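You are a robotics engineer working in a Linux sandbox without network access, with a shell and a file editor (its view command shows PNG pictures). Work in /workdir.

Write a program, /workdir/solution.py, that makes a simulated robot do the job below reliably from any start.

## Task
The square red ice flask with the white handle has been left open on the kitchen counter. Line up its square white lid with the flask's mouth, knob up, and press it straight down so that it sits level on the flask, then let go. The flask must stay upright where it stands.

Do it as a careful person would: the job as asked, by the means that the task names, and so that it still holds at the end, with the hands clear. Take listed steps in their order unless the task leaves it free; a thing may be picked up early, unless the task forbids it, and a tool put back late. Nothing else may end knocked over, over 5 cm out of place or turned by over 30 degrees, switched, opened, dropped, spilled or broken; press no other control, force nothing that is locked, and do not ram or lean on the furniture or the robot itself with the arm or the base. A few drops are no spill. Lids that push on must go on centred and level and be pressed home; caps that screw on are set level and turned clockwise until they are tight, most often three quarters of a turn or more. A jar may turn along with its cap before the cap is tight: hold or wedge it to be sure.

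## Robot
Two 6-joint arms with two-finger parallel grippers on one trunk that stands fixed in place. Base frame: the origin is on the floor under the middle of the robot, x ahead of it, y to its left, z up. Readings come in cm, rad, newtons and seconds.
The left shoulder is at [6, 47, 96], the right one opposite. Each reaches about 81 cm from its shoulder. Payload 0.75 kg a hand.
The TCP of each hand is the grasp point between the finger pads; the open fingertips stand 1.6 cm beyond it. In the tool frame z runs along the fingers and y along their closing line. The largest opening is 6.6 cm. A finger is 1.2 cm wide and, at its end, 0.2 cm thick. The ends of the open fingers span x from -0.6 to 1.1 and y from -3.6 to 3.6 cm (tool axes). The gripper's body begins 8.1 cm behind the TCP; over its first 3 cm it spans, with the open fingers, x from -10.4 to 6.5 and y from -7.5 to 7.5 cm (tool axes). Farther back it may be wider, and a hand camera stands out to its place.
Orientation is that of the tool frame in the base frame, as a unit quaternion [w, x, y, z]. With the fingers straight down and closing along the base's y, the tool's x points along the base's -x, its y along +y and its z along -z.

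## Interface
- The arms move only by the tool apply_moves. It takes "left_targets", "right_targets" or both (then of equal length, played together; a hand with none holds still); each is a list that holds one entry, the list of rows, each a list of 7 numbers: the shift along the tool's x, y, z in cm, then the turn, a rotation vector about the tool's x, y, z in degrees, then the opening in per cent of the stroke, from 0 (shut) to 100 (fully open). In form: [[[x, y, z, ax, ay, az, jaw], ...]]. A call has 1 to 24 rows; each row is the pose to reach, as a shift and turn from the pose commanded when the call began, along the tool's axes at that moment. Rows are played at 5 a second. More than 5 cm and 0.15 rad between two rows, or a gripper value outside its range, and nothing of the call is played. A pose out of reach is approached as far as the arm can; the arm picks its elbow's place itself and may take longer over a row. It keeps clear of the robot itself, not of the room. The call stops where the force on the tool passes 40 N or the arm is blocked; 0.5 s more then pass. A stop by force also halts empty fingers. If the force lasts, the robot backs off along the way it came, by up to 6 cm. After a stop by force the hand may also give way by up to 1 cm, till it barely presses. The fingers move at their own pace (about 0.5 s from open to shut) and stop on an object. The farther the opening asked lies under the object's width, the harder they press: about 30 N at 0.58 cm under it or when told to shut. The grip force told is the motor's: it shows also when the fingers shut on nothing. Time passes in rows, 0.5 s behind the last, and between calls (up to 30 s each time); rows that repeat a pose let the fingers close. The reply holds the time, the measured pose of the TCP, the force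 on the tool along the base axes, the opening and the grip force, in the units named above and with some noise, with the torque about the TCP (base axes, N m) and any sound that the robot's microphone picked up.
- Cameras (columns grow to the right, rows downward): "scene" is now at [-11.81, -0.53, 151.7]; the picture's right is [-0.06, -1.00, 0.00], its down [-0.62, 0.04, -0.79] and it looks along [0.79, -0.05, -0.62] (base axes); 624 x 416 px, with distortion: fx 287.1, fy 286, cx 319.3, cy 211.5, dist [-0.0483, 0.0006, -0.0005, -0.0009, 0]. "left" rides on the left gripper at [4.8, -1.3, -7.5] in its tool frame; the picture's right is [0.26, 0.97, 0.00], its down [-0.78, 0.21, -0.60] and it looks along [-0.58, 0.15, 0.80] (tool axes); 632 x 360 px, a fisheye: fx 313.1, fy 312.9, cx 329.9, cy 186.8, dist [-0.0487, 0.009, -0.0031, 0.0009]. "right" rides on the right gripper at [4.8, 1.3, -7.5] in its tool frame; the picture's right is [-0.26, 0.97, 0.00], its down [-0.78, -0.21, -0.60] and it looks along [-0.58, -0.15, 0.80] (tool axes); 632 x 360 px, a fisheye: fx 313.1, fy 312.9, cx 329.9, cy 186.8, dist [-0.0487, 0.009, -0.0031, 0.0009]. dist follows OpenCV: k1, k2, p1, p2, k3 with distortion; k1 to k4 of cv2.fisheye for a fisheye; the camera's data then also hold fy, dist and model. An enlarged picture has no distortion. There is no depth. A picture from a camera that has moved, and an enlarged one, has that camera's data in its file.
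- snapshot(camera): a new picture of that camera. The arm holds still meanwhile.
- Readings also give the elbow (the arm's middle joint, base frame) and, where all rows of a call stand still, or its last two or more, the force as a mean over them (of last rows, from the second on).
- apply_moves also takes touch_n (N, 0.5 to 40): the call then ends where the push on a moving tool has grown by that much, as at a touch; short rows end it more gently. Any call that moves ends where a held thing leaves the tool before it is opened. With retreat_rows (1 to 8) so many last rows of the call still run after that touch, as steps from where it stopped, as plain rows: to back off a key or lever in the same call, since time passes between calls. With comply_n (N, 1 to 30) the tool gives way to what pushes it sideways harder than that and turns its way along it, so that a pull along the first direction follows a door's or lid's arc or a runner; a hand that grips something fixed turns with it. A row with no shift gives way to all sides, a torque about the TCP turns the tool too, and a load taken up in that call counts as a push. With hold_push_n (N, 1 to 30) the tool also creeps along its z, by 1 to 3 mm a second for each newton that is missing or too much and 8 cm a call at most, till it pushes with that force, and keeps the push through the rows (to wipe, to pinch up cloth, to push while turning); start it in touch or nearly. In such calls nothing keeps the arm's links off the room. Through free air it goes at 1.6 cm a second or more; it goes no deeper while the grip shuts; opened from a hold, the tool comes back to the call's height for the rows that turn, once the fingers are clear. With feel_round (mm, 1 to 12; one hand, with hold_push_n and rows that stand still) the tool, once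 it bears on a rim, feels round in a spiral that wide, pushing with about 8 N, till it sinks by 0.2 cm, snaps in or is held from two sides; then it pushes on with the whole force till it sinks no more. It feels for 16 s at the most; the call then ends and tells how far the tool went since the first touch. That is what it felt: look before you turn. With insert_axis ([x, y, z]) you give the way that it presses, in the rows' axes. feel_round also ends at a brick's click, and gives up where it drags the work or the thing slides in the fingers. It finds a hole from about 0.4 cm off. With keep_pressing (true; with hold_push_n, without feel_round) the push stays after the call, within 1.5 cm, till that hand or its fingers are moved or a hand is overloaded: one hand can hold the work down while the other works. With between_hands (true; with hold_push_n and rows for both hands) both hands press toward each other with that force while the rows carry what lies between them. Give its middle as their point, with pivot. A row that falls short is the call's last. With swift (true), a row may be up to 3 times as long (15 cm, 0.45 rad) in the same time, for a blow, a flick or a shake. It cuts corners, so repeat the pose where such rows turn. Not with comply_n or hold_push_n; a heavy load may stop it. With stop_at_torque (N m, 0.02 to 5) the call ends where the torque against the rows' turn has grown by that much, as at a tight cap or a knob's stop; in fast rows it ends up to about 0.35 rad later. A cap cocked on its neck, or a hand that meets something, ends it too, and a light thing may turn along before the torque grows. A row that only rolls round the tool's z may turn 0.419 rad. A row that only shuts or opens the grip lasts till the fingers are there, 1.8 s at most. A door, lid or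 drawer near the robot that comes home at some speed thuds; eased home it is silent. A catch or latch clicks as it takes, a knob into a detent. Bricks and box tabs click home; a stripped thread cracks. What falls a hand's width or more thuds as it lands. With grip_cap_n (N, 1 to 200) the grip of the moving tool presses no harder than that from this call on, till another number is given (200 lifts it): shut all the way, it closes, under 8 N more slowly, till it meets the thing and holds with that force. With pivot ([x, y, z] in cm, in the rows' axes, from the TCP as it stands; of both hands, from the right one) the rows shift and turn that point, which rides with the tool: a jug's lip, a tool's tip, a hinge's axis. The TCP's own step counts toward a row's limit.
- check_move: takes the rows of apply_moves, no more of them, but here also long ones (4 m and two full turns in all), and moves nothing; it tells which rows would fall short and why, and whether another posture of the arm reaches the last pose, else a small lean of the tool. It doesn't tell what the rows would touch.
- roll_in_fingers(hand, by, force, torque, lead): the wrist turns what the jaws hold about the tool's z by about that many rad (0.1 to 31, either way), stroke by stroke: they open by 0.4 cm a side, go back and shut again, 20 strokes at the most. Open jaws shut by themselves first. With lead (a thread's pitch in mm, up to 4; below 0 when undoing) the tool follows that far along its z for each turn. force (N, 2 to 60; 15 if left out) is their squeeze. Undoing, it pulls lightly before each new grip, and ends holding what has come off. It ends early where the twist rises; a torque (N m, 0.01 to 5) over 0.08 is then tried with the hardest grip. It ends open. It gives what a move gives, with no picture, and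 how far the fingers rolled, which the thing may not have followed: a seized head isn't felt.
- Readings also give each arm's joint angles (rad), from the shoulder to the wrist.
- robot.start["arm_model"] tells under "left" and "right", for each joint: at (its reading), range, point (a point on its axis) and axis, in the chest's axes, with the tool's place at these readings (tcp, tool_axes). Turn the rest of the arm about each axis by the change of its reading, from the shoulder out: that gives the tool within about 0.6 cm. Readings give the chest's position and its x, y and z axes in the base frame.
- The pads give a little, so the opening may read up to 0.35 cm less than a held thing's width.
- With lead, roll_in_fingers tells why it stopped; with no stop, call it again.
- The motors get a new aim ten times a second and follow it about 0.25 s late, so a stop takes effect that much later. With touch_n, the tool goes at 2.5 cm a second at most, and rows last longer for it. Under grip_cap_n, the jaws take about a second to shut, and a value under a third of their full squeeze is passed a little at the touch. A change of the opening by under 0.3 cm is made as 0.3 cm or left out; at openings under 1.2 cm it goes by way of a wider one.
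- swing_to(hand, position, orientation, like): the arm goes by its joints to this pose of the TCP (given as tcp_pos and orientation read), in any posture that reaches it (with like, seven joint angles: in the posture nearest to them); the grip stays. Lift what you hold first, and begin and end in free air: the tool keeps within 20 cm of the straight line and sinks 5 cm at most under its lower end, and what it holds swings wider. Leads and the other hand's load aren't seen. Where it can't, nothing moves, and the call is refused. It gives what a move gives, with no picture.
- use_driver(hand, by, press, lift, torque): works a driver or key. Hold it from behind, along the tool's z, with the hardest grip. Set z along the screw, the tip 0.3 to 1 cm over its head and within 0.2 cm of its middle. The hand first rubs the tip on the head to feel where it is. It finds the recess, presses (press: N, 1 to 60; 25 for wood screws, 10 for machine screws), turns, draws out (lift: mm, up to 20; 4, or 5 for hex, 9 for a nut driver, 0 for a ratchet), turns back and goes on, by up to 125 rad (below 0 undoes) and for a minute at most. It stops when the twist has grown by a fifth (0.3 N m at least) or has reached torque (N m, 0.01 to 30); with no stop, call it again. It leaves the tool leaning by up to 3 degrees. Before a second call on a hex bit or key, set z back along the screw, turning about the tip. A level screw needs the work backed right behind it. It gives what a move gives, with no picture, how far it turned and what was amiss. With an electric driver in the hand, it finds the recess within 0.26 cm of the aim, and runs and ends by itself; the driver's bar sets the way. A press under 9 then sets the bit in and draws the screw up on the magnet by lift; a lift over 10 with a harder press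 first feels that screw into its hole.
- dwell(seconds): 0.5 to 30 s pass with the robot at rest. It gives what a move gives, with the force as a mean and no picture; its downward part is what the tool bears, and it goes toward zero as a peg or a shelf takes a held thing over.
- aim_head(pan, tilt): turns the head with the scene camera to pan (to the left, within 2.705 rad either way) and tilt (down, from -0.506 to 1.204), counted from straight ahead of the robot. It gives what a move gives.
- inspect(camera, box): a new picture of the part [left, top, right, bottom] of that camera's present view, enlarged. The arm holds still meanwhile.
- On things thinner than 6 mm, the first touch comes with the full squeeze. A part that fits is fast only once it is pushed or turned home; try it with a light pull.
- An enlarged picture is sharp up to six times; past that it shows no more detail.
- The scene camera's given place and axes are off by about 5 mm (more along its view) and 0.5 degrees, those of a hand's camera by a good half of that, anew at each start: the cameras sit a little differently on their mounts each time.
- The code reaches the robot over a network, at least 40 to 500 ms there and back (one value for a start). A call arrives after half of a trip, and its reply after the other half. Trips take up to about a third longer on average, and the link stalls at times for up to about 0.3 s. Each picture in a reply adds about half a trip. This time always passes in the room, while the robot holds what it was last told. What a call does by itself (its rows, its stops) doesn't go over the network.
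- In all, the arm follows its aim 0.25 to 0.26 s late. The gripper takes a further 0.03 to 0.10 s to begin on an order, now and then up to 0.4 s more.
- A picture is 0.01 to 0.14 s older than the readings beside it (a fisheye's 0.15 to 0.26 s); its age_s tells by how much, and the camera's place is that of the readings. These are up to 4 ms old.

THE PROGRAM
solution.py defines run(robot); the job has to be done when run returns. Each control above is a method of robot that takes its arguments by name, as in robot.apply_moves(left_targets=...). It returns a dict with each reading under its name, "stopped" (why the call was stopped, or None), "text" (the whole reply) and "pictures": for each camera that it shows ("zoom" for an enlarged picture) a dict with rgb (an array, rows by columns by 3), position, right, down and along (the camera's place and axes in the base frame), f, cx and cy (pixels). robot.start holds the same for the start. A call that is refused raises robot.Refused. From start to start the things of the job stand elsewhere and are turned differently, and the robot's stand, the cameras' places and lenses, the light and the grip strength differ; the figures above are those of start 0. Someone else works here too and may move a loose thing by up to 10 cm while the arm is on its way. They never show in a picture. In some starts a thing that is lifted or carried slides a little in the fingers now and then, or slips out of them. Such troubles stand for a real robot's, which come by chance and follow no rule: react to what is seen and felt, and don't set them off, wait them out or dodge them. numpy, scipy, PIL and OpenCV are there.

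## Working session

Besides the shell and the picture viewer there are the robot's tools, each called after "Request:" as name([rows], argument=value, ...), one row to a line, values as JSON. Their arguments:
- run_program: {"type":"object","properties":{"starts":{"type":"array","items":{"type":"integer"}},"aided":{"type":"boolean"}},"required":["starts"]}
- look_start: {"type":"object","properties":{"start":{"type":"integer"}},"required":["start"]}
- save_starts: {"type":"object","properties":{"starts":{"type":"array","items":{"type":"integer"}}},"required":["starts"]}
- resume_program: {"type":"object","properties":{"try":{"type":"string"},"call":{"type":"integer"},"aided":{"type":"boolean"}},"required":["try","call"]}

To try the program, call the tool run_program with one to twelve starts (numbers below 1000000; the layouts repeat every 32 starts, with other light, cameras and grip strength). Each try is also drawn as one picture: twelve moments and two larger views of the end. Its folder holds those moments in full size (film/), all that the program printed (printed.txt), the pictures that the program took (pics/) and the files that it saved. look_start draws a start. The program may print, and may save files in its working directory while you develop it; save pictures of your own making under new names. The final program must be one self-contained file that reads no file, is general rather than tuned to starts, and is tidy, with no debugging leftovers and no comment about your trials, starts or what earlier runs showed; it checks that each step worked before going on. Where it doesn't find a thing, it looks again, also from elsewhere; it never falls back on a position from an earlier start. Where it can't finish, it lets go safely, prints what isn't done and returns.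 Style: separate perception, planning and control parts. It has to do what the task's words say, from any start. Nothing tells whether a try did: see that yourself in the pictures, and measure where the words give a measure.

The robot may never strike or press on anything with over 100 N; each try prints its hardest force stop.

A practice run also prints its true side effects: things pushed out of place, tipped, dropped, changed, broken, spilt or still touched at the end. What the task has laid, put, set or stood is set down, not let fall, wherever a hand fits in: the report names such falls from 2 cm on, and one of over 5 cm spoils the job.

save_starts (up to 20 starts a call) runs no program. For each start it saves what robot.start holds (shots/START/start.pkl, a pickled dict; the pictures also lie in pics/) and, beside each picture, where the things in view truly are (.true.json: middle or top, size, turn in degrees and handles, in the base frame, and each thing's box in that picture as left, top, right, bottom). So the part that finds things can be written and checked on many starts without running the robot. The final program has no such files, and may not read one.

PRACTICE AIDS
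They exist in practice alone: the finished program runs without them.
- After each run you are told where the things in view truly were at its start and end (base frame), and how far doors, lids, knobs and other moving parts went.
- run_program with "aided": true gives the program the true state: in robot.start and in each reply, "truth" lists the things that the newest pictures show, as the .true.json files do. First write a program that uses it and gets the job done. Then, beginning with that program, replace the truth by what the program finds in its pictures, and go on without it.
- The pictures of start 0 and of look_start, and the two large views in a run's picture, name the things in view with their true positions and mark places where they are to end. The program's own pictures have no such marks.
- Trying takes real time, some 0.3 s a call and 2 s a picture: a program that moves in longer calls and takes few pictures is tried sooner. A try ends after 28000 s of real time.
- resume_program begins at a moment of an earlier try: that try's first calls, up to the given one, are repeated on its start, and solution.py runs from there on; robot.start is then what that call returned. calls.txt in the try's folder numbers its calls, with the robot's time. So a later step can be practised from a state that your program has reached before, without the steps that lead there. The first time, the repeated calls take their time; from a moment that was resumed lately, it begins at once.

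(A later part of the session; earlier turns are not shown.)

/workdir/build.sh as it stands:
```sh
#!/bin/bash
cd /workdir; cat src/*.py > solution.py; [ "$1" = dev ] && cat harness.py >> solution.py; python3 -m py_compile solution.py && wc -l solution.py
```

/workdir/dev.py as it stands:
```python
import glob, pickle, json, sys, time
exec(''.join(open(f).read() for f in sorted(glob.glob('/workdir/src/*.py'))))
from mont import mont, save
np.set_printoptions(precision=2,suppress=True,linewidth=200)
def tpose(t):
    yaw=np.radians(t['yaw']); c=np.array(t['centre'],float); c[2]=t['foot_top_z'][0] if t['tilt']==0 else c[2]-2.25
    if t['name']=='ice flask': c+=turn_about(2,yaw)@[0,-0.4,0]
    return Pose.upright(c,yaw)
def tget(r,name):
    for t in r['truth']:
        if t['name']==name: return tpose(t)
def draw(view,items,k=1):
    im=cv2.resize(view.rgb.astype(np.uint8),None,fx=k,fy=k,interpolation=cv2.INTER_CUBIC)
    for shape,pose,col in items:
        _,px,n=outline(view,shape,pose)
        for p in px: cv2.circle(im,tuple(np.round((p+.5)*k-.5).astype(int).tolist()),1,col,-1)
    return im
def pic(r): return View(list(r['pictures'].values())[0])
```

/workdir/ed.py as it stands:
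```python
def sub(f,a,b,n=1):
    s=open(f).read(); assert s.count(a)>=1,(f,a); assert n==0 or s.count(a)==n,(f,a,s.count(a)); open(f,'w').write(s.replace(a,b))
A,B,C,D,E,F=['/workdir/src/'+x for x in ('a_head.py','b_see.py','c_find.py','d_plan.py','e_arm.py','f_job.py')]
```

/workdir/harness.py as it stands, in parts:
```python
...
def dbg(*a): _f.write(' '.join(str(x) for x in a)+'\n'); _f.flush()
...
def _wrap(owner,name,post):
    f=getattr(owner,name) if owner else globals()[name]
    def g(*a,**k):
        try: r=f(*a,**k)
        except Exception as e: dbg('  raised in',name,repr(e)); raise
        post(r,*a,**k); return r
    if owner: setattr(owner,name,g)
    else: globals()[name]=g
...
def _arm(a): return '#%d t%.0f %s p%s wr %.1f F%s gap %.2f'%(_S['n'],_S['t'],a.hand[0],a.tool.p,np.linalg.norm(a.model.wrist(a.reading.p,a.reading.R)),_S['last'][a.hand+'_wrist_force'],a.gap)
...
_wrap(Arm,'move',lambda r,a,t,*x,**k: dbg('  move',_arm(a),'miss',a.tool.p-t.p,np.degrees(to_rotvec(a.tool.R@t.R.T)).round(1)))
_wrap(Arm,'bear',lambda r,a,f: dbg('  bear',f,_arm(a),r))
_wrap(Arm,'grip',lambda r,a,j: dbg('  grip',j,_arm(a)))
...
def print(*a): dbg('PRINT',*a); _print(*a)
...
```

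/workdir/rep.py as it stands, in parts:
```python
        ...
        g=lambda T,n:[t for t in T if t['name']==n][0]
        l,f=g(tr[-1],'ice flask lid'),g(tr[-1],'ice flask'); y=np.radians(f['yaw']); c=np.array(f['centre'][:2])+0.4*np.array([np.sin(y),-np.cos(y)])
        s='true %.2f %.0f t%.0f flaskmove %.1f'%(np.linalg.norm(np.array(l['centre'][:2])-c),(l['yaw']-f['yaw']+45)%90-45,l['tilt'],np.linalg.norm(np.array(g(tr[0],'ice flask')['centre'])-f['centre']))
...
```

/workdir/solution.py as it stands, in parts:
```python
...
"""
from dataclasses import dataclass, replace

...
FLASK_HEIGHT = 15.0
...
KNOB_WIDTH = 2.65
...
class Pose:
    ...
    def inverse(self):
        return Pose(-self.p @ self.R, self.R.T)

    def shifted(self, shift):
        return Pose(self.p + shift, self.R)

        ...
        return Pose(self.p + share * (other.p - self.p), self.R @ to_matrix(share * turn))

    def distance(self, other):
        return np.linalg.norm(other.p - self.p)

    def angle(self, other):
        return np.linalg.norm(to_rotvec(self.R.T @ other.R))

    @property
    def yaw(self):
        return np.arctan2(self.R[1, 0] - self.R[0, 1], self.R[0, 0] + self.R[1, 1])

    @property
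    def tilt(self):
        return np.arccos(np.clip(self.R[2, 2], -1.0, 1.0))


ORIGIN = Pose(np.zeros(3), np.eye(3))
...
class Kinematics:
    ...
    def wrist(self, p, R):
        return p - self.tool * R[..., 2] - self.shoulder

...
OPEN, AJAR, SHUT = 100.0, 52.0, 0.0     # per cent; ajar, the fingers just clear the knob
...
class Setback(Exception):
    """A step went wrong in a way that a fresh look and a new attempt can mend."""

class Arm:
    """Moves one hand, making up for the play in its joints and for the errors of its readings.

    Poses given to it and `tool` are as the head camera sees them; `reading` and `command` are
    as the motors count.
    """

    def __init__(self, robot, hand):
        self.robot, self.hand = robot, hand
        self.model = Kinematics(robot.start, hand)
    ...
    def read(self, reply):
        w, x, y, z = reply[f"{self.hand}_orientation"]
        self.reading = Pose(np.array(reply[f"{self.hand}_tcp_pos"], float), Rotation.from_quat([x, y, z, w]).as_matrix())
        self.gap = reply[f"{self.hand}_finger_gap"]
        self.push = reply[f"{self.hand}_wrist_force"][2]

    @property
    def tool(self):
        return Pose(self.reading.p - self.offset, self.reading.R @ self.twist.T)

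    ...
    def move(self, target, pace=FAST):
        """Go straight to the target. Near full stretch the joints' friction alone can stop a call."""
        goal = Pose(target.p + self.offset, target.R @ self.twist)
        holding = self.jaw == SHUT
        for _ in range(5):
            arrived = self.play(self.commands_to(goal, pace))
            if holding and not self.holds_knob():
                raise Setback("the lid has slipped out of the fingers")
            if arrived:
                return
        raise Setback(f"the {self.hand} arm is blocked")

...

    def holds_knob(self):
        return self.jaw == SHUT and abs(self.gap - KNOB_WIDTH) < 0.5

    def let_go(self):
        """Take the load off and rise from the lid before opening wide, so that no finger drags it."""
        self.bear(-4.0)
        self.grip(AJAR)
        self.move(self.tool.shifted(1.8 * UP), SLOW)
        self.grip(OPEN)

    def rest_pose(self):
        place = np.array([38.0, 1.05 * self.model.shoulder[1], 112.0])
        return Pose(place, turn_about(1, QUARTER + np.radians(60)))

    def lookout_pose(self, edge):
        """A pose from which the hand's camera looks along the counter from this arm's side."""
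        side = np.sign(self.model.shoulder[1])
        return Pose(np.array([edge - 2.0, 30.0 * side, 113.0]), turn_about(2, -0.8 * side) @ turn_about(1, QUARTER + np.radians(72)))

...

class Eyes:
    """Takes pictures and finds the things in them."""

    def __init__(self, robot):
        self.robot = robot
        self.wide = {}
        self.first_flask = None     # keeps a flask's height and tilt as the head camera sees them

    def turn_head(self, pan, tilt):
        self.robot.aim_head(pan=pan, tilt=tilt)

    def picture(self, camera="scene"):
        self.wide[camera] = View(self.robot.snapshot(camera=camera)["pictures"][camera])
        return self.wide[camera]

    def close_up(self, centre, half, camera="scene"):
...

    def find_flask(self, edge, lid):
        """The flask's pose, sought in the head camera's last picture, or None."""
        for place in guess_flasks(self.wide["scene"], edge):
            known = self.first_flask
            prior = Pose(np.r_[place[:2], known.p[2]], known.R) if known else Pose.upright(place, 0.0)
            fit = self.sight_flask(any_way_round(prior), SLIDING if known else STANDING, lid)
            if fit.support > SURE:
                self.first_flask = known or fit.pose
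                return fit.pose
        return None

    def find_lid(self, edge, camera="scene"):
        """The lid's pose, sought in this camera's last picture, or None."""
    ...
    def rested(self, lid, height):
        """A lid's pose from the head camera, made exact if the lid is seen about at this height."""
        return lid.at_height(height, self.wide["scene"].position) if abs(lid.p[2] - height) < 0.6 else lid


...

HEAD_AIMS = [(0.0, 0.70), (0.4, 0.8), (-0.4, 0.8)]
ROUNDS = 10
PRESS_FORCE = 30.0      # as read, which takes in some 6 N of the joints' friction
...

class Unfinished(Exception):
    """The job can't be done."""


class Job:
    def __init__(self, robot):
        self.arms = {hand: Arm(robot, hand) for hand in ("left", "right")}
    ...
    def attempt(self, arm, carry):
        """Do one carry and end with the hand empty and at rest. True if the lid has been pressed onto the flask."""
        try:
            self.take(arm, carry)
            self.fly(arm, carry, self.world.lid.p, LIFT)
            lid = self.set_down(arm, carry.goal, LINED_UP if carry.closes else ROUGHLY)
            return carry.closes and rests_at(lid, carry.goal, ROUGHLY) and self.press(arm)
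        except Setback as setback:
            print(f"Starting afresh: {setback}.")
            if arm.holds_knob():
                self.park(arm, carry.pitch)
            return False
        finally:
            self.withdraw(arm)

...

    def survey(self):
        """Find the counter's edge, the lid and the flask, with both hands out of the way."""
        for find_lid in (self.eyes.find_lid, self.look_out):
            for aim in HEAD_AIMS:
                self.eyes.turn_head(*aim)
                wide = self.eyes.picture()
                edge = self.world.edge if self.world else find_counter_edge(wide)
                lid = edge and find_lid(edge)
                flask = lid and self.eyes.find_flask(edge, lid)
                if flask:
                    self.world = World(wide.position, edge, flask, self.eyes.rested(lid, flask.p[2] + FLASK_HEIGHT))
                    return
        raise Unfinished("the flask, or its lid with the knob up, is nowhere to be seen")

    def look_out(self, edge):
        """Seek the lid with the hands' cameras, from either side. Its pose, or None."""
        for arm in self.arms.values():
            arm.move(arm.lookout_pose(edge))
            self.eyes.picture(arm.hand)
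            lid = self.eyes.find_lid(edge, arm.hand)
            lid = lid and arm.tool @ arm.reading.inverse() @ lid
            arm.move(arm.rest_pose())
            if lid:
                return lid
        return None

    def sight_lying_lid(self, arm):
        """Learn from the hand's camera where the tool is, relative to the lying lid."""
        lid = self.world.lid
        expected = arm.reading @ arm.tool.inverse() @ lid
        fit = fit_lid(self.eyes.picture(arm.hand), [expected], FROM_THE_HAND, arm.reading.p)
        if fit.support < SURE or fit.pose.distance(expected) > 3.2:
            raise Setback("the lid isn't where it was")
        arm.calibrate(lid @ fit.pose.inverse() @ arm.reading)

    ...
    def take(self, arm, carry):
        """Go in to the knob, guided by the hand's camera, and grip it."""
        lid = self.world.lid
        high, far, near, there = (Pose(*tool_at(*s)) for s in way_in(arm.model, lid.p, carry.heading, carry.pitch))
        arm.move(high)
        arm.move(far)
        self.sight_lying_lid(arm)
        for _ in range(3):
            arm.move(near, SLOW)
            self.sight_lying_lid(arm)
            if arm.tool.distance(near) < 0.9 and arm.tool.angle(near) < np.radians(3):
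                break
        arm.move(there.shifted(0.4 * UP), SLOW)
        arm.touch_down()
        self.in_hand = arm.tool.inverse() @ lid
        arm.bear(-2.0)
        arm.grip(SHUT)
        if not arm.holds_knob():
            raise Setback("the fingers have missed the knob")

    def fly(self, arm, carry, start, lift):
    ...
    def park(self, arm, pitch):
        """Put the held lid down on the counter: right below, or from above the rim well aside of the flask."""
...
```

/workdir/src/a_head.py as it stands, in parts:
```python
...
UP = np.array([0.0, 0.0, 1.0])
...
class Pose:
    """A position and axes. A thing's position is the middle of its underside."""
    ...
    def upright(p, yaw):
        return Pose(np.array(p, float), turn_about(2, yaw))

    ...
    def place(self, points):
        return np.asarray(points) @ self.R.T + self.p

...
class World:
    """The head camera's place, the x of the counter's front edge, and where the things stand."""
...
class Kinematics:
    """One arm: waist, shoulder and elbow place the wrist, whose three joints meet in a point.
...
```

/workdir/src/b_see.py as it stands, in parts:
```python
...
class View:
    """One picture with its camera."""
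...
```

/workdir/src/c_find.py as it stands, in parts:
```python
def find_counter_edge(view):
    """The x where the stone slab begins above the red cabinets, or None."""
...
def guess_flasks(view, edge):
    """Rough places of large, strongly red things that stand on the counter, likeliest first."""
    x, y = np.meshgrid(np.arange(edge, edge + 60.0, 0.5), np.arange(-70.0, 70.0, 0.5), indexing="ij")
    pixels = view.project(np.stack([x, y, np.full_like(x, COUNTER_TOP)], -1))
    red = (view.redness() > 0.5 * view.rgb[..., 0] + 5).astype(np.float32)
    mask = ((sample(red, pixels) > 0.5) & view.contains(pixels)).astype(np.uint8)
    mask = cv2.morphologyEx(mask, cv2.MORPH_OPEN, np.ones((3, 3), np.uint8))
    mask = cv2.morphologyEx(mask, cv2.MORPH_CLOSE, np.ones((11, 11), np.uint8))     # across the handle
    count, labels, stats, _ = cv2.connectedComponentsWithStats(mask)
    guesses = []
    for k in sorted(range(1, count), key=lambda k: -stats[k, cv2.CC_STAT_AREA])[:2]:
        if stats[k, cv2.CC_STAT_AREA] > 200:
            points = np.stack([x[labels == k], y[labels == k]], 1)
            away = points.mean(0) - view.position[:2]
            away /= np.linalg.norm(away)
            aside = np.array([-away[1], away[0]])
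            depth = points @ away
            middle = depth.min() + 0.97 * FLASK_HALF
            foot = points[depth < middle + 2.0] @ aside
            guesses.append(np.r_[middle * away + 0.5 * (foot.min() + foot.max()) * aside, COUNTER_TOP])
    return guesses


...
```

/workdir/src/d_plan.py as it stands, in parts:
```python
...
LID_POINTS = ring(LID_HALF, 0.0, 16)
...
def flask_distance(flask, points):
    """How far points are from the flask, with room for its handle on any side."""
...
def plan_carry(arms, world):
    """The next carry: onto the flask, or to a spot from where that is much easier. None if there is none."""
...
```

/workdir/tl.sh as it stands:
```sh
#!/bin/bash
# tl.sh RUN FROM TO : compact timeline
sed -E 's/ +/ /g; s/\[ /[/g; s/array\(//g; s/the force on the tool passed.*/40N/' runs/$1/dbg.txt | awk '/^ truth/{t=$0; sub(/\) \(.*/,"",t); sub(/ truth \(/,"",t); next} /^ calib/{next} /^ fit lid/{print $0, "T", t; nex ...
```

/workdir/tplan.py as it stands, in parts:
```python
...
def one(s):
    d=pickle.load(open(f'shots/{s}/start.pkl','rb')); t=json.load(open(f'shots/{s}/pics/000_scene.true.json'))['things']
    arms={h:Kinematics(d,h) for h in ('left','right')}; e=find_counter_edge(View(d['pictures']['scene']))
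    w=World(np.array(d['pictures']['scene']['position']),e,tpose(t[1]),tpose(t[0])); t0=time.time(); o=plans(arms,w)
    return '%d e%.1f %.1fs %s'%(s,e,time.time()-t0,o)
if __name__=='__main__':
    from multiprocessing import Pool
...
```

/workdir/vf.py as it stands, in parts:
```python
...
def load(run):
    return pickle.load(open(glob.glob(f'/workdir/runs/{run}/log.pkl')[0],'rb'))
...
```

```bash
cd /workdir && nproc && cat > tfeas.py <<'EOF'
from dev import *
def one(s):
    d=pickle.load(open(f'shots/{s}/start.pkl','rb')); t=json.load(open(f'shots/{s}/pics/000_scene.true.json'))['things']
    arms={h:Kinematics(d,h) for h in ('left','right')}; e=find_counter_edge(View(d['pictures']['scene']))
    w=World(np.array(d['pictures']['scene']['position']),e,tpose(t[1]),tpose(t[0])); rng=np.random.default_rng(s); out=[]
    c=plan_carry(arms,w); bases=[w.lid]+([c.goal] if c.goal.p[2]<90 else [])
    for b in bases:
        n=0
        while n<3:
            a=rng.uniform(0,2*np.pi); p=b.p+rng.uniform(5,10)*np.array([np.cos(a),np.sin(a),0]); L=Pose.upright(p,b.yaw)
            if p[0]<e+7 or p[0]>e+24 or flask_distance(w.flask,L.place(LID_POINTS)+10*UP).min()<0.3: continue
            n+=1; ww=replace(w,lid=L); cs=[]
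            for k in range(4):
                c=plan_carry(arms,ww); cs.append(c and round(c.cost,1))
                if c is None or c.closes: break
                ww=replace(ww,lid=c.goal)
            out.append((s,p[:2].round(1),w.flask.p[:2].round(1),round(np.hypot(p[0]-6,p[1]-47),1),cs))
    return out
if __name__=='__main__':
    from multiprocessing import Pool
    R=sum(Pool(2).map(one,range(32)),[])
    print(len(R))
    for r in R:
        if None in r[4] or max(r[4])>12 or len(r[4])>2: print(*r)
EOF
time python3 tfeas.py
```

```text
2
165
0 [69.5  3.3] [ 66.2 -15.2] 77.1 [np.float64(13.2), np.float64(5.3)]
8 [65.9  8.4] [62.  -9.3] 71.2 [np.float64(16.2), np.float64(0.2)]
8 [66.9 18.1] [62.  -9.3] 67.4 [np.float64(16.0), np.float64(0.2)]
8 [63.5 19. ] [62.  -9.3] 63.9 [np.float64(16.5), np.float64(0.2)]
14 [64.3 10.3] [57.2 -6.6] 68.9 [np.float64(0.1), np.float64(1.9), np.float64(0.1)]
14 [60.9 10.9] [57.2 -6.6] 65.7 [np.float64(0.2), np.float64(1.9), np.float64(0.1)]
28 [69.9  3.7] [ 64.1 -15.3] 77.2 [np.float64(13.7), np.float64(0.5)]
real	5m39.823s
user	8m59.537s
sys	1m41.258s
```

```bash
cd /workdir && python3 - <<'EOF'
from ed import *
sub(A,'from dataclasses import dataclass, replace','from contextlib import suppress\nfrom dataclasses import dataclass, replace')
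sub(E,'''        self.push = reply[f"{self.hand}_wrist_force"][2]
''','''        self.force = np.array(reply[f"{self.hand}_wrist_force"], float)
''')
sub(E,'''    @property
    def shape(self):
''','''    @property
    def push(self):
        """How hard the tool presses down. The elbow's friction reads as a force along the arm, which is left out."""
        x, y, z = self.model.wrist(self.reading.p, self.reading.R)
        return self.force[2] - z * (self.force[:2] @ [x, y]) / (x * x + y * y)

    @property
    def shape(self):
''')
sub(E,'''    def holds_knob(self):
        return self.jaw == SHUT and abs(self.gap - KNOB_WIDTH) < 0.5
''','''    def holds_something(self):
        return self.jaw == SHUT and self.gap > 1.0
''')
sub(E,'not self.holds_knob()','not self.holds_something()')
sub(E,'''    def lookout_pose(self, edge):''','''    def lookout_pose(self, edge):''')
sub(F,'''        if not arm.holds_knob():
            raise Setback("the fingers have missed the knob")
''','''        if abs(arm.gap - KNOB_WIDTH) > 0.4:
            arm.let_go()
            raise Setback("the fingers have missed the knob")
''')
sub(F,'''            if arm.holds_knob():
                self.park(arm, carry.pitch)
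''','''            if arm.holds_something():
                with suppress(Setback):
                    self.park(arm, carry.pitch)
''')
s=open(F).read()
a=s.index('    def survey(self):'); b=s.index('    def sight_lying_lid')
s=s[:a]+'''    def survey(self):
        """Find the lid and the flask, with both hands out of the way. If the head alone doesn't, either hand helps."""
        edge = self.world.edge if self.world else self.eyes.find_edge()
        for helper in (None, *self.arms.values()):
            lid_from_aside = helper and self.look_out(helper, edge)
            for aim in HEAD_AIMS:
                eye = self.eyes.look(aim).position
                lid = self.eyes.find_lid(edge) or lid_from_aside
                flask = lid and self.eyes.find_flask(edge, lid)
                if flask:
                    self.world = World(eye, edge, flask, self.eyes.rested(lid, flask.p[2] + FLASK_HEIGHT))
                    return
        raise Unfinished("the flask, or its lid with the knob up, is nowhere to be seen")

    def look_out(self, arm, edge):
        """Look along the counter with this hand's camera. The lid's pose, or None."""
        arm.move(arm.lookout_pose(edge))
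        self.eyes.picture(arm.hand)
        lid = self.eyes.find_lid(edge, arm.hand)
        lid = lid and arm.tool @ arm.reading.inverse() @ lid
        arm.move(arm.rest_pose())
        return lid

'''+s[b:]
open(F,'w').write(s)
sub(F,'''    def turn_head(self, pan, tilt):
        self.robot.aim_head(pan=pan, tilt=tilt)

    def picture(self, camera="scene"):
        self.wide[camera] = View(self.robot.snapshot(camera=camera)["pictures"][camera])
        return self.wide[camera]
''','''    def picture(self, camera):
        self.wide[camera] = View(self.robot.snapshot(camera=camera)["pictures"][camera])
        return self.wide[camera]

    def look(self, aim):
        """Turn the head to this pan and tilt and take a picture."""
        self.robot.aim_head(pan=aim[0], tilt=aim[1])
        return self.picture("scene")
''')
sub(F,'''    def find_flask(self, edge, lid):
        """The flask's pose, sought in the head camera's last picture, or None."""
        for place in guess_flasks(self.wide["scene"], edge):
''','''    def find_edge(self):
        """The x of the counter's front edge."""
        for aim in HEAD_AIMS:
            edge = find_counter_edge(self.look(aim))
            if edge:
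                return edge
        raise Unfinished("the counter is nowhere to be seen")

    def find_flask(self, edge, lid):
        """The flask's pose from the head camera, sought wherever a camera's last picture hints at it, or None."""
        for place in (place for view in self.wide.values() for place in guess_flasks(view, edge)):
''')
sub(F,'''HEAD_AIMS = [(0.0, 0.70), (0.4, 0.8), (-0.4, 0.8)]
''','')
sub(F,'''class Unfinished(Exception):
    """The job can't be done."""


''','')
sub(F,'''class Eyes:
''','''HEAD_AIMS = [(0.0, 0.7), (0.4, 0.8), (-0.4, 0.8)]       # pan and tilt


class Eyes:
''')
sub(E,'''class Arm:
''','''class Unfinished(Exception):
    """The job can't be done."""


class Arm:
''')
sub('harness.py',"_wrap(Arm,'bear',lambda r,a,f: dbg('  bear',f,_arm(a),r))","_wrap(Arm,'bear',lambda r,a,f: dbg('  bear %.1f'%f,_arm(a),r,'push %.1f'%a.push))")
sub('rep.py',"""press=[re.search(r'F\\[(.*?)\\]',l).group(1).split(',')[2].strip()+('!' if 'False' in l else '') for l in L if re.match(r'  bear [23]\\d\\.',l)]""","""press=' '.join(l.split()[1][:2]+':'+l.split()[-1][:2]+('!' if 'False' in l else '') for l in L if re.match(r'  bear [123]\\d\\.',l))""")
EOF
cat > force1.py <<'EOF'


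# forced troubles
_c={'lid':0,'flask':0,'check':0}
_gl,_gf,_cf=guess_lids,guess_flasks,Job.check_flask
def guess_lids(view,edge):
    if view.fisheye:
        g=_gl(view,edge); dbg('HANDGUESS lid',g); return g
    _c['lid']+=1
    return [] if _c['lid']<=(3 if MODE==0 else 6 if MODE==1 else 1 if MODE==2 else 0) or (MODE==1 and _c['lid']==7) else _gl(view,edge)
def guess_flasks(view,edge):
    if view.fisheye:
        g=_gf(view,edge); dbg('HANDGUESS flask',g); return g
    _c['flask']+=1
    return [] if MODE==0 and _c['flask']<=1 else _gf(view,edge)
def _check(self,arm):
    _c['check']+=1
    hi=arm.tool.p[2]>100
    if MODE>=2 and ((hi and not _c.get('hi')) or (not hi and not _c.get('lo'))):
        _c['hi' if hi else 'lo']=1
        w=self.world; self.world=replace(w,flask=w.flask.shifted(np.array([1.5,-3.0,0])*(1 if MODE==2 else 2.5)))
        try: _cf(self,arm); dbg('NOT NOTICED')
        finally: self.world=w
    else: _cf(self,arm)
Job.check_flask=_check
_run1=_run
def _run(robot):
    global MODE
    import os
    MODE={7:0,10:1,13:2,29:3,30:3,9:2,4:1,5:0}[[s for s,t in TR.items() if abs(t-[x for x in robot.start['truth'] if x['name']=='ice flask'][0]['yaw'])<0.6][0]]
    dbg('MODE',MODE); _run1(robot)
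EOF
python3 - <<'EOF'
import json
TR={s:json.load(open(f'/workdir/shots/{s}/pics/000_scene.true.json'))['things'][1]['yaw'] for s in (7,10,13,29,30,9,4,5)}
print(TR); open('/workdir/force1.py','a').write('TR=%r\n'%TR)
EOF
./build.sh dev; cat force1.py >> solution.py
```

```text
{7: -53.0, 10: 64.0, 13: 75.0, 29: 11.0, 30: 101.0, 9: 53.0, 4: 59.0, 5: -72.0}
1274 solution.py
```

Request:
run_program(starts=[7,10,13,29,30,9], aided=true)

```text
start 7: the program ran to its end; ended at 183 s after 111 calls; force stops 0; side effects: none; picture: runs/017_start7/film.png
truly, at the start (base frame, cm): ice flask lid middle [63.3, 24.5, 87.2], turned 78.0 degrees; ice flask middle [60.3, -19.6, 92.5], turned -53.0 degrees
truly, at the end (base frame, cm): ice flask lid middle [59.9, -19.9, 102.3], turned 37.0 degrees; ice flask middle [60.3, -19.6, 92.5], turned -53.0 degrees; peanut bowl middle [67.0, -67.0, 87.6], turned 0.0 degrees
truly, parts that move: rice dispenser lever slides from 0 (shut) to 30 (open) mm: -0 at the start, -0 to -0 on the way, -0 at the end; chopstick drawer slides from 0 (shut) to 360 (open) mm: 0 at the start, 0 to 0 on the way, 0 at the end; cook button slides from 0 (shut) to 3 (open) mm: -0 at the start, -0 to -0 on the way, -0 at the end; spoon drawer slides from 0 (shut) to 360 (open) mm: 0 at the start, 0 to 0 on the way, 0 at the end; unlock button slides from 0 (shut) to 3 (open) mm: -0 at the start, -0 to -0 on the way, -0 at the end; dispense button slides from 0 (shut) to 3 (open) mm: -0 at the start, -0 to -0 on the way, -0 at the end; reboil button slides from 0 (shut) to 3 (open) mm: -0 at the start, -0 to -0 on the way, -0 at the end; blender dial turns from 0 (shut) to 120 (open) degrees: 0 at the start, 0 to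 0 on the way, 0 at the end
Starting afresh: the lid isn't where it was.
The lid is pressed onto the flask.

start 10: the program ran to its end; ended at 332 s after 196 calls; force stops 0; side effects: none; picture: runs/017_start10/film.png
truly, at the start (base frame, cm): ice flask lid middle [61.0, 11.1, 87.2], turned -60.0 degrees; ice flask middle [60.5, -13.6, 92.5], turned 64.0 degrees
truly, at the end (base frame, cm): ice flask lid middle [61.1, -13.9, 102.3], turned -116.0 degrees; ice flask middle [60.5, -13.6, 92.5], turned 64.0 degrees
truly, parts that move: rice dispenser lever slides from 0 (shut) to 30 (open) mm: -0 at the start, -0 to -0 on the way, -0 at the end; chopstick drawer slides from 0 (shut) to 360 (open) mm: 0 at the start, 0 to 0 on the way, 0 at the end; unlock button slides from 0 (shut) to 3 (open) mm: -0 at the start, -0 to -0 on the way, -0 at the end; spoon drawer slides from 0 (shut) to 360 (open) mm: 0 at the start, 0 to 0 on the way, 0 at the end; dispense button slides from 0 (shut) to 3 (open) mm: -0 at the start, -0 to -0 on the way, -0 at the end; reboil button slides from 0 (shut) to 3 (open) mm: -0 at the start, -0 to -0 on the way, -0 at the end; blender dial turns from 0 (shut) to 120 (open) degrees: 0 at the start, 0 to 0 on the way, 0 at the end
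Starting afresh: the lid has slipped out of the fingers.
Starting afresh: the lid has slipped out of the fingers.
Starting afresh: the lid isn't where it was.
Starting afresh: the lid has slipped out of the fingers.
The lid is pressed onto the flask.

start 13: the program ran to its end; ended at 277 s after 161 calls; force stops 0; side effects: none; picture: runs/017_start13/film.png
truly, at the start (base frame, cm): ice flask lid middle [62.0, 21.8, 87.2], turned -78.0 degrees; ice flask middle [66.2, -17.3, 92.5], turned 75.0 degrees
truly, at the end (base frame, cm): ice flask lid middle [66.7, -17.3, 102.3], turned -105.0 degrees; ice flask middle [66.2, -17.3, 92.5], turned 75.0 degrees; peanut bowl middle [67.0, -72.0, 87.6], turned 0.0 degrees
truly, parts that move: rice dispenser lever slides from 0 (shut) to 30 (open) mm: -0 at the start, -0 to -0 on the way, -0 at the end; chopstick drawer slides from 0 (shut) to 360 (open) mm: 0 at the start, 0 to 0 on the way, 0 at the end; cook button slides from 0 (shut) to 3 (open) mm: -0 at the start, -0 to -0 on the way, -0 at the end; spoon drawer slides from 0 (shut) to 360 (open) mm: 0 at the start, 0 to 0 on the way, 0 at the end; unlock button slides from 0 (shut) to 3 (open) mm: -0 at the start, -0 to -0 on the way, -0 at the end; dispense button slides from 0 (shut) to 3 (open) mm: -0 at the start, -0 to -0 on the way, -0 at the end; reboil button slides from 0 (shut) to 3 (open) mm: -0 at the start, -0 to -0 on the way, -0 at the end; blender dial turns from 0 (shut) to 120 (open) degrees: 0 at the start, 0 to 0 on the way, 0 at the end
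Starting afresh: the flask isn't where it was.
Starting afresh: the lid isn't where it was.
Starting afresh: the flask isn't where it was.
The lid is pressed onto the flask.

start 29: the program ran to its end; ended at 233 s after 159 calls; force stops 0; side effects: none; picture: runs/017_start29/film.png
truly, at the start (base frame, cm): ice flask lid middle [59.3, 27.0, 87.2], turned -160.0 degrees; ice flask middle [65.9, -15.6, 92.5], turned 11.0 degrees
truly, at the end (base frame, cm): ice flask lid middle [66.2, -16.1, 102.3], turned -169.0 degrees; ice flask middle [65.9, -15.6, 92.5], turned 11.0 degrees; peanut bowl middle [67.0, -67.0, 87.6], turned 0.0 degrees
truly, parts that move: rice dispenser lever slides from 0 (shut) to 30 (open) mm: -0 at the start, -0 to -0 on the way, -0 at the end; chopstick drawer slides from 0 (shut) to 360 (open) mm: 0 at the start, 0 to 0 on the way, 0 at the end; cook button slides from 0 (shut) to 3 (open) mm: -0 at the start, -0 to -0 on the way, -0 at the end; spoon drawer slides from 0 (shut) to 360 (open) mm: 0 at the start, 0 to 0 on the way, 0 at the end; unlock button slides from 0 (shut) to 3 (open) mm: -0 at the start, -0 to -0 on the way, -0 at the end; dispense button slides from 0 (shut) to 3 (open) mm: -0 at the start, -0 to -0 on the way, -0 at the end; reboil button slides from 0 (shut) to 3 (open) mm: -0 at the start, -0 to -0 on the way, -0 at the end; blender dial turns from 0 (shut) to 120 (open) degrees: 0 at the start, 0 to 0 on the way, 0 at the end
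Starting afresh: the lid isn't where it was.
Starting afresh: the flask isn't where it was.
Starting afresh: the flask isn't where it was.
The lid is pressed onto the flask.

start 30: the program ran to its end; ended at 282 s after 154 calls; force stops 0; side effects: none; picture: runs/017_start30/film.png
truly, at the start (base frame, cm): ice flask lid middle [59.4, 17.0, 87.2], turned 111.0 degrees; ice flask middle [57.4, -11.4, 92.5], turned 101.0 degrees
truly, at the end (base frame, cm): ice flask lid middle [57.7, -11.4, 102.3], turned 102.0 degrees; ice flask middle [57.4, -11.4, 92.5], turned 101.0 degrees; peanut bowl middle [67.0, -62.0, 87.6], turned 0.0 degrees
truly, parts that move: rice dispenser lever slides from 0 (shut) to 30 (open) mm: -0 at the start, -0 to -0 on the way, -0 at the end; chopstick drawer slides from 0 (shut) to 360 (open) mm: 0 at the start, 0 to 0 on the way, 0 at the end; spoon drawer slides from 0 (shut) to 360 (open) mm: 0 at the start, 0 to 0 on the way, 0 at the end; unlock button slides from 0 (shut) to 3 (open) mm: -0 at the start, -0 to -0 on the way, -0 at the end; dispense button slides from 0 (shut) to 3 (open) mm: -0 at the start, -0 to -0 on the way, -0 at the end; reboil button slides from 0 (shut) to 3 (open) mm: -0 at the start, -0 to -0 on the way, -0 at the end; blender dial turns from 0 (shut) to 120 (open) degrees: 0 at the start, 0 to 0 on the way, 0 at the end; cloth drawer slides from 0 (shut) to 360 (open) mm: -0 at the start, -0 to -0 on the way, -0 at the end
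Starting afresh: the flask isn't where it was.
Starting afresh: the flask isn't where it was.
The lid is pressed onto the flask.

start 9: the program ran to its end; ended at 268 s after 161 calls; force stops 0; side effects: none; picture: runs/017_start9/film.png
truly, at the start (base frame, cm): ice flask lid middle [66.4, 18.7, 87.2], turned -25.0 degrees; ice flask middle [63.2, -11.0, 92.5], turned 53.0 degrees
truly, at the end (base frame, cm): ice flask lid middle [63.6, -11.2, 102.3], turned -36.0 degrees; ice flask middle [63.2, -11.0, 92.5], turned 53.0 degrees; peanut bowl middle [72.0, -62.0, 87.6], turned 0.0 degrees
truly, parts that move: rice dispenser lever slides from 0 (shut) to 30 (open) mm: -0 at the start, -0 to -0 on the way, -0 at the end; chopstick drawer slides from 0 (shut) to 360 (open) mm: 0 at the start, 0 to 0 on the way, 0 at the end; spoon drawer slides from 0 (shut) to 360 (open) mm: 0 at the start, 0 to 0 on the way, 0 at the end; unlock button slides from 0 (shut) to 3 (open) mm: -0 at the start, -0 to -0 on the way, -0 at the end; dispense button slides from 0 (shut) to 3 (open) mm: -0 at the start, -0 to -0 on the way, -0 at the end; reboil button slides from 0 (shut) to 3 (open) mm: -0 at the start, -0 to -0 on the way, -0 at the end; blender dial turns from 0 (shut) to 120 (open) degrees: 0 at the start, 0 to 0 on the way, 0 at the end; cloth drawer slides from 0 (shut) to 360 (open) mm: -0 at the start, -0 to -0 on the way, -0 at the end
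Starting afresh: the lid isn't where it was.
Starting afresh: the flask isn't where it was.
Starting afresh: the flask isn't where it was.
The lid is pressed onto the flask.
```

```bash
cd /workdir && python3 rep.py 017 | cut -c1-330; for s in 7 10; do echo == $s; ./tl.sh 017_start$s 1 600 | grep -E 'HANDG|SURVEY|PLAN|PRINT|!!|MODE|raised' | cut -c1-200;  ./tl.sh 017_start$s 1 30 | grep -A2 'HANDGUESS lid' | grep 'fit' | cut -c1-170; done; for s in 13 30; do echo == $s; ./tl.sh 017_start$s 1 600 | grep -B1 -A8 "PRINT.*flask isn" | grep -v raised| cut -c1-150; done
```

```text
017_start10 true 0.27 0 t0 flaskmove 0.0 seen [' [0.33 0.05 0.46]'] | sup hand 0.89 held 0.92 lying 0.82 flask 0.82 | ['left -63 40c', 'left -15 45c', 'right 36 31C', 'left -11 40c', 'right 33 35C', 'right 28 35C'] press 12:17 20:25 24:31 stops 3 [' the lid has slipped out of ', ' the lid has slipped out of ', " the lid isn't wh
017_start13 true 0.15 0 t0 flaskmove 0.0 seen [' [0.19 0.19 0.64]'] | sup hand 0.27 held 0.78 lying 0.92 flask 0.88 | ['left -6 40c', 'left -5 40c', 'left -40 35c', 'right 25 31C', 'right 19 31c', 'right 59 31C'] press 12:17 20:25 24:32 stops 0 [" the flask isn't where it wa", " the lid isn't where it was.", " the flask isn't wh
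017_start29 true 0.25 0 t0 flaskmove 0.0 seen [' [0.28 0.23 0.33]'] | sup hand 0.32 held 0.82 lying 0.91 flask 0.00 | ['left -54 40c', 'left -55 40c', 'left -55 40c', 'right 21 35C', 'right 15 35c', 'right 58 31C'] press 12:18 20:26 23:31 stops 0 [" the lid isn't where it was.", " the flask isn't where it wa", " the flask isn't 
017_start30 true 0.12 1 t0 flaskmove 0.0 seen [' [0.15 0.15 0.15]'] | sup hand 0.92 held 0.53 lying 0.80 flask 0.01 | ['left -11 35c', 'left -11 35c', 'right 27 22C', 'right 11 22c', 'right -22 40C'] press 12:18 20:27 22:29 stops 0 [" the flask isn't where it wa", " the flask isn't where it wa"] t 279.0 calls 154
017_start7 true 0.10 0 t0 flaskmove 0.0 seen [' [0.05 0.27 0.36]'] | sup hand 0.96 held 0.92 lying 0.83 flask 0.97 | ['left 1 40c', 'left 5 40c', 'right 21 35C'] press 12:16 20:23 26:33 stops 0 [" the lid isn't where it was."] t 180.2 calls 111
017_start9 true 0.09 1 t0 flaskmove 0.0 seen [' [0.21 0.29 0.45]'] | sup hand 0.92 held 0.83 lying 0.89 flask 0.97 | ['left -35 40c', 'left -37 40c', 'left -37 40c', 'right 36 22C', 'right 14 22c', 'right -15 31C'] press 12:17 20:26 23:30 stops 0 [" the lid isn't where it was.", " the flask isn't where it wa", " the flask isn't 
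== 7
MODE 0
HANDGUESS lid [[61.9, 25. , 85. ]), [82.4, 49.5, 100. ]), [58.9, -48.5, 100. ]), [54.4, 30.5, 100. ]), [78.4, 59.5, 85. ]), [66.9, 55.5, 85. ])]
HANDGUESS flask [[98.08, 58.25, 85. ])]
SURVEY edge 50.4 flask [59.75 -19.93 85.54] yaw 36.2 tilt 0.3 lid [63.2 24.5 85.7] yaw -11.8 tilt 0.3 misfit [44.63 41.94 0.34]
PLAN left head 1 pitch 40 turn -36 goal [57.4 0.5 85.54] yaw -47.7 tilt 0.0 closes False cost 0.2
PRINT Starting afresh: the lid isn't where it was.
SURVEY edge 50.4 flask [59.85 -19.83 85.55] yaw 36.2 tilt 0.3 lid [64.56 33.47 85.73] yaw -11.8 tilt 0.4 misfit [53.56 42.02 0.41]
PLAN left head 5 pitch 40 turn -36 goal [57.4 0.5 85.55] yaw -47.8 tilt 0.0 closes False cost 0.2
SURVEY edge 50.4 flask [59.85 -19.83 85.55] yaw 36.2 tilt 0.3 lid [57.56 0.54 85.6 ] yaw 42.3 tilt 0.4 misfit [20.54 6.14 0.42]
PLAN right head 21 pitch 35 turn -6 goal [59.79 -19.88 100.55] yaw 36.2 tilt 0.0 closes True cost 0.4
SURVEY edge 50.4 flask [59.86 -19.82 85.54] yaw 36.1 tilt 0.3 lid [59.8 -19.92 100.54] yaw 36.4 tilt 0.4 misfit [0.05 0.27 0.36]
PRINT The lid is pressed onto the flask.
 fit lid pic 12 sup 1.00 vis 53 [63.12 24.45 84.81] yaw -11.6 tilt 1.1 d [1.22 -0.55 -0.19] T [63.3, 24.5, 85. ]), 78.0, 0
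== 10
MODE 1
HANDGUESS lid [[60.6, 10.5, 85. ]), [81.6, 48. , 100. ]), [58.1, -51. , 100. ]), [57.6, 44. , 100. ]), [78.6, 59.5, 85. ]), [67.1, 56. , 85. ])]
SURVEY edge 49.6 flask [61.2 -14.68 84.45] yaw 63.6 tilt 0.4 lid [61.11 11.05 85.18] yaw 31.0 tilt 0.8 misfit [25.64 32.61 0.8 ]
PLAN left head -63 pitch 40 turn 9 goal [55.1 5. 84.45] yaw 39.8 tilt 0.0 closes False cost 0.1
 !! call 28 apply_moves stopped in row 5 (left hand): the held thing left the tool; the commanded pose is now the measured one []
 raised in move Setback('the lid has slipped out of the fingers')
PRINT Starting afresh: the lid has slipped out of the fingers.
HANDGUESS lid [[60.6, 10.5, 85. ]), [81.6, 47. , 100. ]), [59.6, -75. , 100. ]), [56.6, -50.5, 100. ]), [67.1, 55.5, 85. ]), [79.1, 58. , 85. ])]
SURVEY edge 49.6 flask [61.22 -14.67 84.46] yaw 63.6 tilt 0.4 lid [61.32 10.37 84.28] yaw 31.0 tilt 0.4 misfit [24.95 32.63 0.44]
PLAN left head -15 pitch 45 turn -41 goal [55.1 5. 84.46] yaw -10.2 tilt 0.0 closes False cost 0.4
 !! call 65 apply_moves stopped in row 5 (left hand): the held thing left the tool; the commanded pose is now the measured one []
 raised in move Setback('the lid has slipped out of the fingers')
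PRINT Starting afresh: the lid has slipped out of the fingers.
SURVEY edge 49.6 flask [61.22 -14.67 84.46] yaw 63.6 tilt 0.4 lid [57.5 6.84 84.34] yaw 3.2 tilt 0.3 misfit [21.73 29.62 0.33]
PLAN right head 36 pitch 31 turn -30 goal [61.19 -14.58 99.46] yaw -26.4 tilt 0.0 closes True cost 4.8
PRINT Starting afresh: the lid isn't where it was.
SURVEY edge 49.6 flask [61.22 -14.67 84.46] yaw 63.6 tilt 0.4 lid [60. 11.39 84.26] yaw 2.4 tilt 0.4 misfit [26. 28.78 0.43]
PLAN left head -11 pitch 40 turn -13 goal [55.1 5. 84.46] yaw -10.2 tilt 0.0 closes False cost 0.0
SURVEY edge 49.6 flask [61.22 -14.67 84.46] yaw 63.6 tilt 0.4 lid [55.11 5.09 84.31] yaw -9.7 tilt 0.4 misfit [20.58 16.68 0.41]
PLAN right head 33 pitch 35 turn -17 goal [61.18 -14.58 99.46] yaw -26.4 tilt 0.0 closes True cost 0.5
 !! call 141 apply_moves stopped in row 8 (right hand): the held thing left the tool; the commanded pose is now the measured one ['heard: thud']
 raised in move Setback('the lid has slipped out of the fingers')
PRINT Starting afresh: the lid has slipped out of the fingers.
SURVEY edge 49.6 flask [61.22 -14.67 84.46] yaw 63.6 tilt 0.4 lid [55.4 4.45 84.27] yaw -11.9 tilt 0.4 misfit [19.89 14.55 0.44]
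PLAN right head 28 pitch 35 turn -15 goal [61.19 -14.58 99.46] yaw -26.4 tilt 0.0 closes True cost 0.7
SURVEY edge 49.6 flask [61.23 -14.64 84.46] yaw 153.3 tilt 0.3 lid [61.46 -14.74 99.46] yaw -26.7 tilt 0.5 misfit [0.33 0.05 0.46]
PRINT The lid is pressed onto the flask.
 fit lid pic 12 sup 0.91 vis 53 [61.11 11.05 85.18] yaw 31.0 tilt 0.8 d [0.51 0.55 0.18] T [61. , 11.1, 85. ]), -60.0, 0
== 13
 fit flask pic 22 sup 0.94 vis 76 [67.02 -16.97 85.26] yaw -15.1 tilt 0.5 d [-1.49 3. -0.01]
PRINT Starting afresh: the flask isn't where it was.
 move #24 t38 l p[62.39 22.88 90. ] wr 47.5 F[3.2, -3.1, 5.4] gap 2.67 miss [-0.08 0.02 -0.08] [0.1 0.3 0.4]
 bear 4.0 #25 t40 l p[62.25 22.95 89.68] wr 47.4 F[-5.8, 3.8, 6.6] gap 2.67 True push 7.5
 bear 4.0 #26 t42 l p[62.25 22.95 89.67] wr 47.4 F[-5.0, 2.1, 8.6] gap 2.67 True push 9.3
 bear -4.0 #27 t44 l p[62.32 22.99 89.73] wr 47.5 F[2.9, 0.0, 1.6] gap 2.67 True push 1.2
 grip 52.0 #28 t45 l p[62.36 23.01 89.76] wr 47.4 F[1.0, 0.6, 2.0] gap 3.46
 move #29 t47 l p[62.24 22.98 91.23] wr 47.7 F[-3.1, 1.9, -7.9] gap 3.46 miss [-0.12 -0.03 -0.33] [0.2 0.4 -0.1]
 grip 100.0 #30 t49 l p[62.35 22.98 91.48] wr 47.7 F[5.8, -2.1, -6.9] gap 6.57
 move #31 t50 l p[60.4 23.1 93.77] wr 46.4 F[16.1, -8.8, -4.1] gap 6.57 miss [0.04 -0.02 0.09] [-0. -0. -0.3]
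--
 fit flask pic 103 sup 0.93 vis 43 [67.41 -17.11 85.29] yaw -15.2 tilt 0.4 d [-1.54 3. -0. ]
PRINT Starting afresh: the flask isn't where it was.
PLAN right head 19 pitch 31 turn 30 goal [60. -43. 85.29] yaw 15.3 tilt 0.0 closes False cost 1.9
 move #105 t178 r p[67.26 -17.2 106.95] wr 54.4 F[-0.3, 0.6, -9.7] gap 2.66 miss [0.12 0.03 -0.39] [0. 0.3 0.1]
 move #106 t183 r p[59.84 -43.27 107.33] wr 48.9 F[-16.2, 5.1, -4.1] gap 2.66 miss [0.01 -0.08 -0.01] [-0.1 0. -0.2]
 move #107 t186 r p[59.69 -43.13 92.44] wr 44.2 F[2.7, -0.5, 5.1] gap 2.66 miss [-0.14 0.06 0.1 ] [-0. -0. 0.4]
 move #108 t188 r p[59.98 -43.09 90.19] wr 44.1 F[1.8, -2.4, 7.6] gap 2.67 miss [0.13 -0. 0.5 ] [-0.1 -0.8 0.3]
 bear 4.0 #109 t190 r p[59.96 -43.08 90.12] wr 44.1 F[-0.4, 1.0, 7.1] gap 2.67 True push 7.2
 bear -4.0 #110 t192 r p[59.93 -43.09 90.09] wr 44.1 F[-2.0, 2.0, -0.8] gap 2.67 True push -0.5
 grip 52.0 #111 t193 r p[59.89 -43.13 90.07] wr 44.1 F[-7.9, 2.9, 0.3] gap 3.46
== 30
 fit flask pic 22 sup 0.02 vis 76 [59.84 -18.1 84.45] yaw 13.4 tilt 0.1 d [-2.32 1. -0. ]
PRINT Starting afresh: the flask isn't where it was.
 move #24 t41 l p[59.84 16.78 88.87] wr 46.7 F[1.0, -2.4, 4.9] gap 2.67 miss [-0.14 0.27 -0.23] [0.7 0.6 0.4]
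 bear 4.0 #25 t43 l p[59.79 16.82 88.5 ] wr 46.7 F[-1.7, 1.4, 6.5] gap 2.67 True push 6.7
 bear 4.0 #26 t46 l p[59.78 16.82 88.5 ] wr 46.7 F[3.7, -2.3, 8.8] gap 2.67 True push 8.3
 bear -4.0 #27 t48 l p[59.79 16.81 88.49] wr 46.7 F[-3.8, 2.7, -0.2] gap 2.67 True push 0.3
 grip 52.0 #28 t49 l p[59.81 16.81 88.51] wr 46.7 F[0.3, 0.3, -0.2] gap 3.47
 move #29 t51 l p[59.8 16.78 89.98] wr 46.9 F[0.2, 0.7, -9.4] gap 3.47 miss [-0.01 -0.03 -0.33] [0.1 0.1 -0.1]
 grip 100.0 #30 t53 l p[59.84 16.74 90.18] wr 46.9 F[3.2, -2.7, -7.1] gap 6.57
 move #31 t54 l p[57.96 17.03 92.36] wr 45.6 F[14.1, -10.0, -7.1] gap 6.57 miss [0.09 -0.08 -0.02] [0.1 -0. -0.3]
--
 fit flask pic 93 sup 0.01 vis 28 [60.42 -18.93 84.44] yaw 16.4 tilt 0.1 d [-1.75 0.17 -0. ]
PRINT Starting afresh: the flask isn't where it was.
PLAN right head 11 pitch 22 turn -30 goal [54.2 -40. 84.44] yaw -19.0 tilt 0.0 closes False cost 8.2
 move #95 t173 r p[58.06 -11.59 106.42] wr 49.0 F[1.4, 1.0, -9.4] gap 2.67 miss [-0.09 0.18 -0.04] [0.3 0.1 0.6]
 move #96 t178 r p[53.71 -39.93 106.84] wr 36.3 F[14.8, 8.1, -0.8] gap 2.67 miss [-0.23 -0.03 0.38] [0.2 -0.6 -0.3]
 move #97 t181 r p[53.98 -40.16 91.43] wr 31.7 F[2.7, -0.3, 5.7] gap 2.67 miss [0.04 -0.26 -0.03] [0.1 0.3 -0.5]
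 move #98 t183 r p[53.93 -39.71 89. ] wr 31.4 F[3.0, 0.7, 5.9] gap 2.67 miss [0.02 0.21 0.01] [0.2 0.3 0.2]
 bear 4.0 #99 t185 r p[53.63 -39.93 88.48] wr 31.2 F[-2.4, -2.7, 4.8] gap 2.67 True push 4.9
 bear 4.0 #100 t187 r p[53.49 -40.02 88.07] wr 31.2 F[1.2, -1.0, 5.1] gap 2.67 True push 5.1
 bear 4.0 #101 t189 r p[53.29 -40.07 87.66] wr 31.1 F[1.6, 0.6, 5.6] gap 2.67 True push 5.6
```

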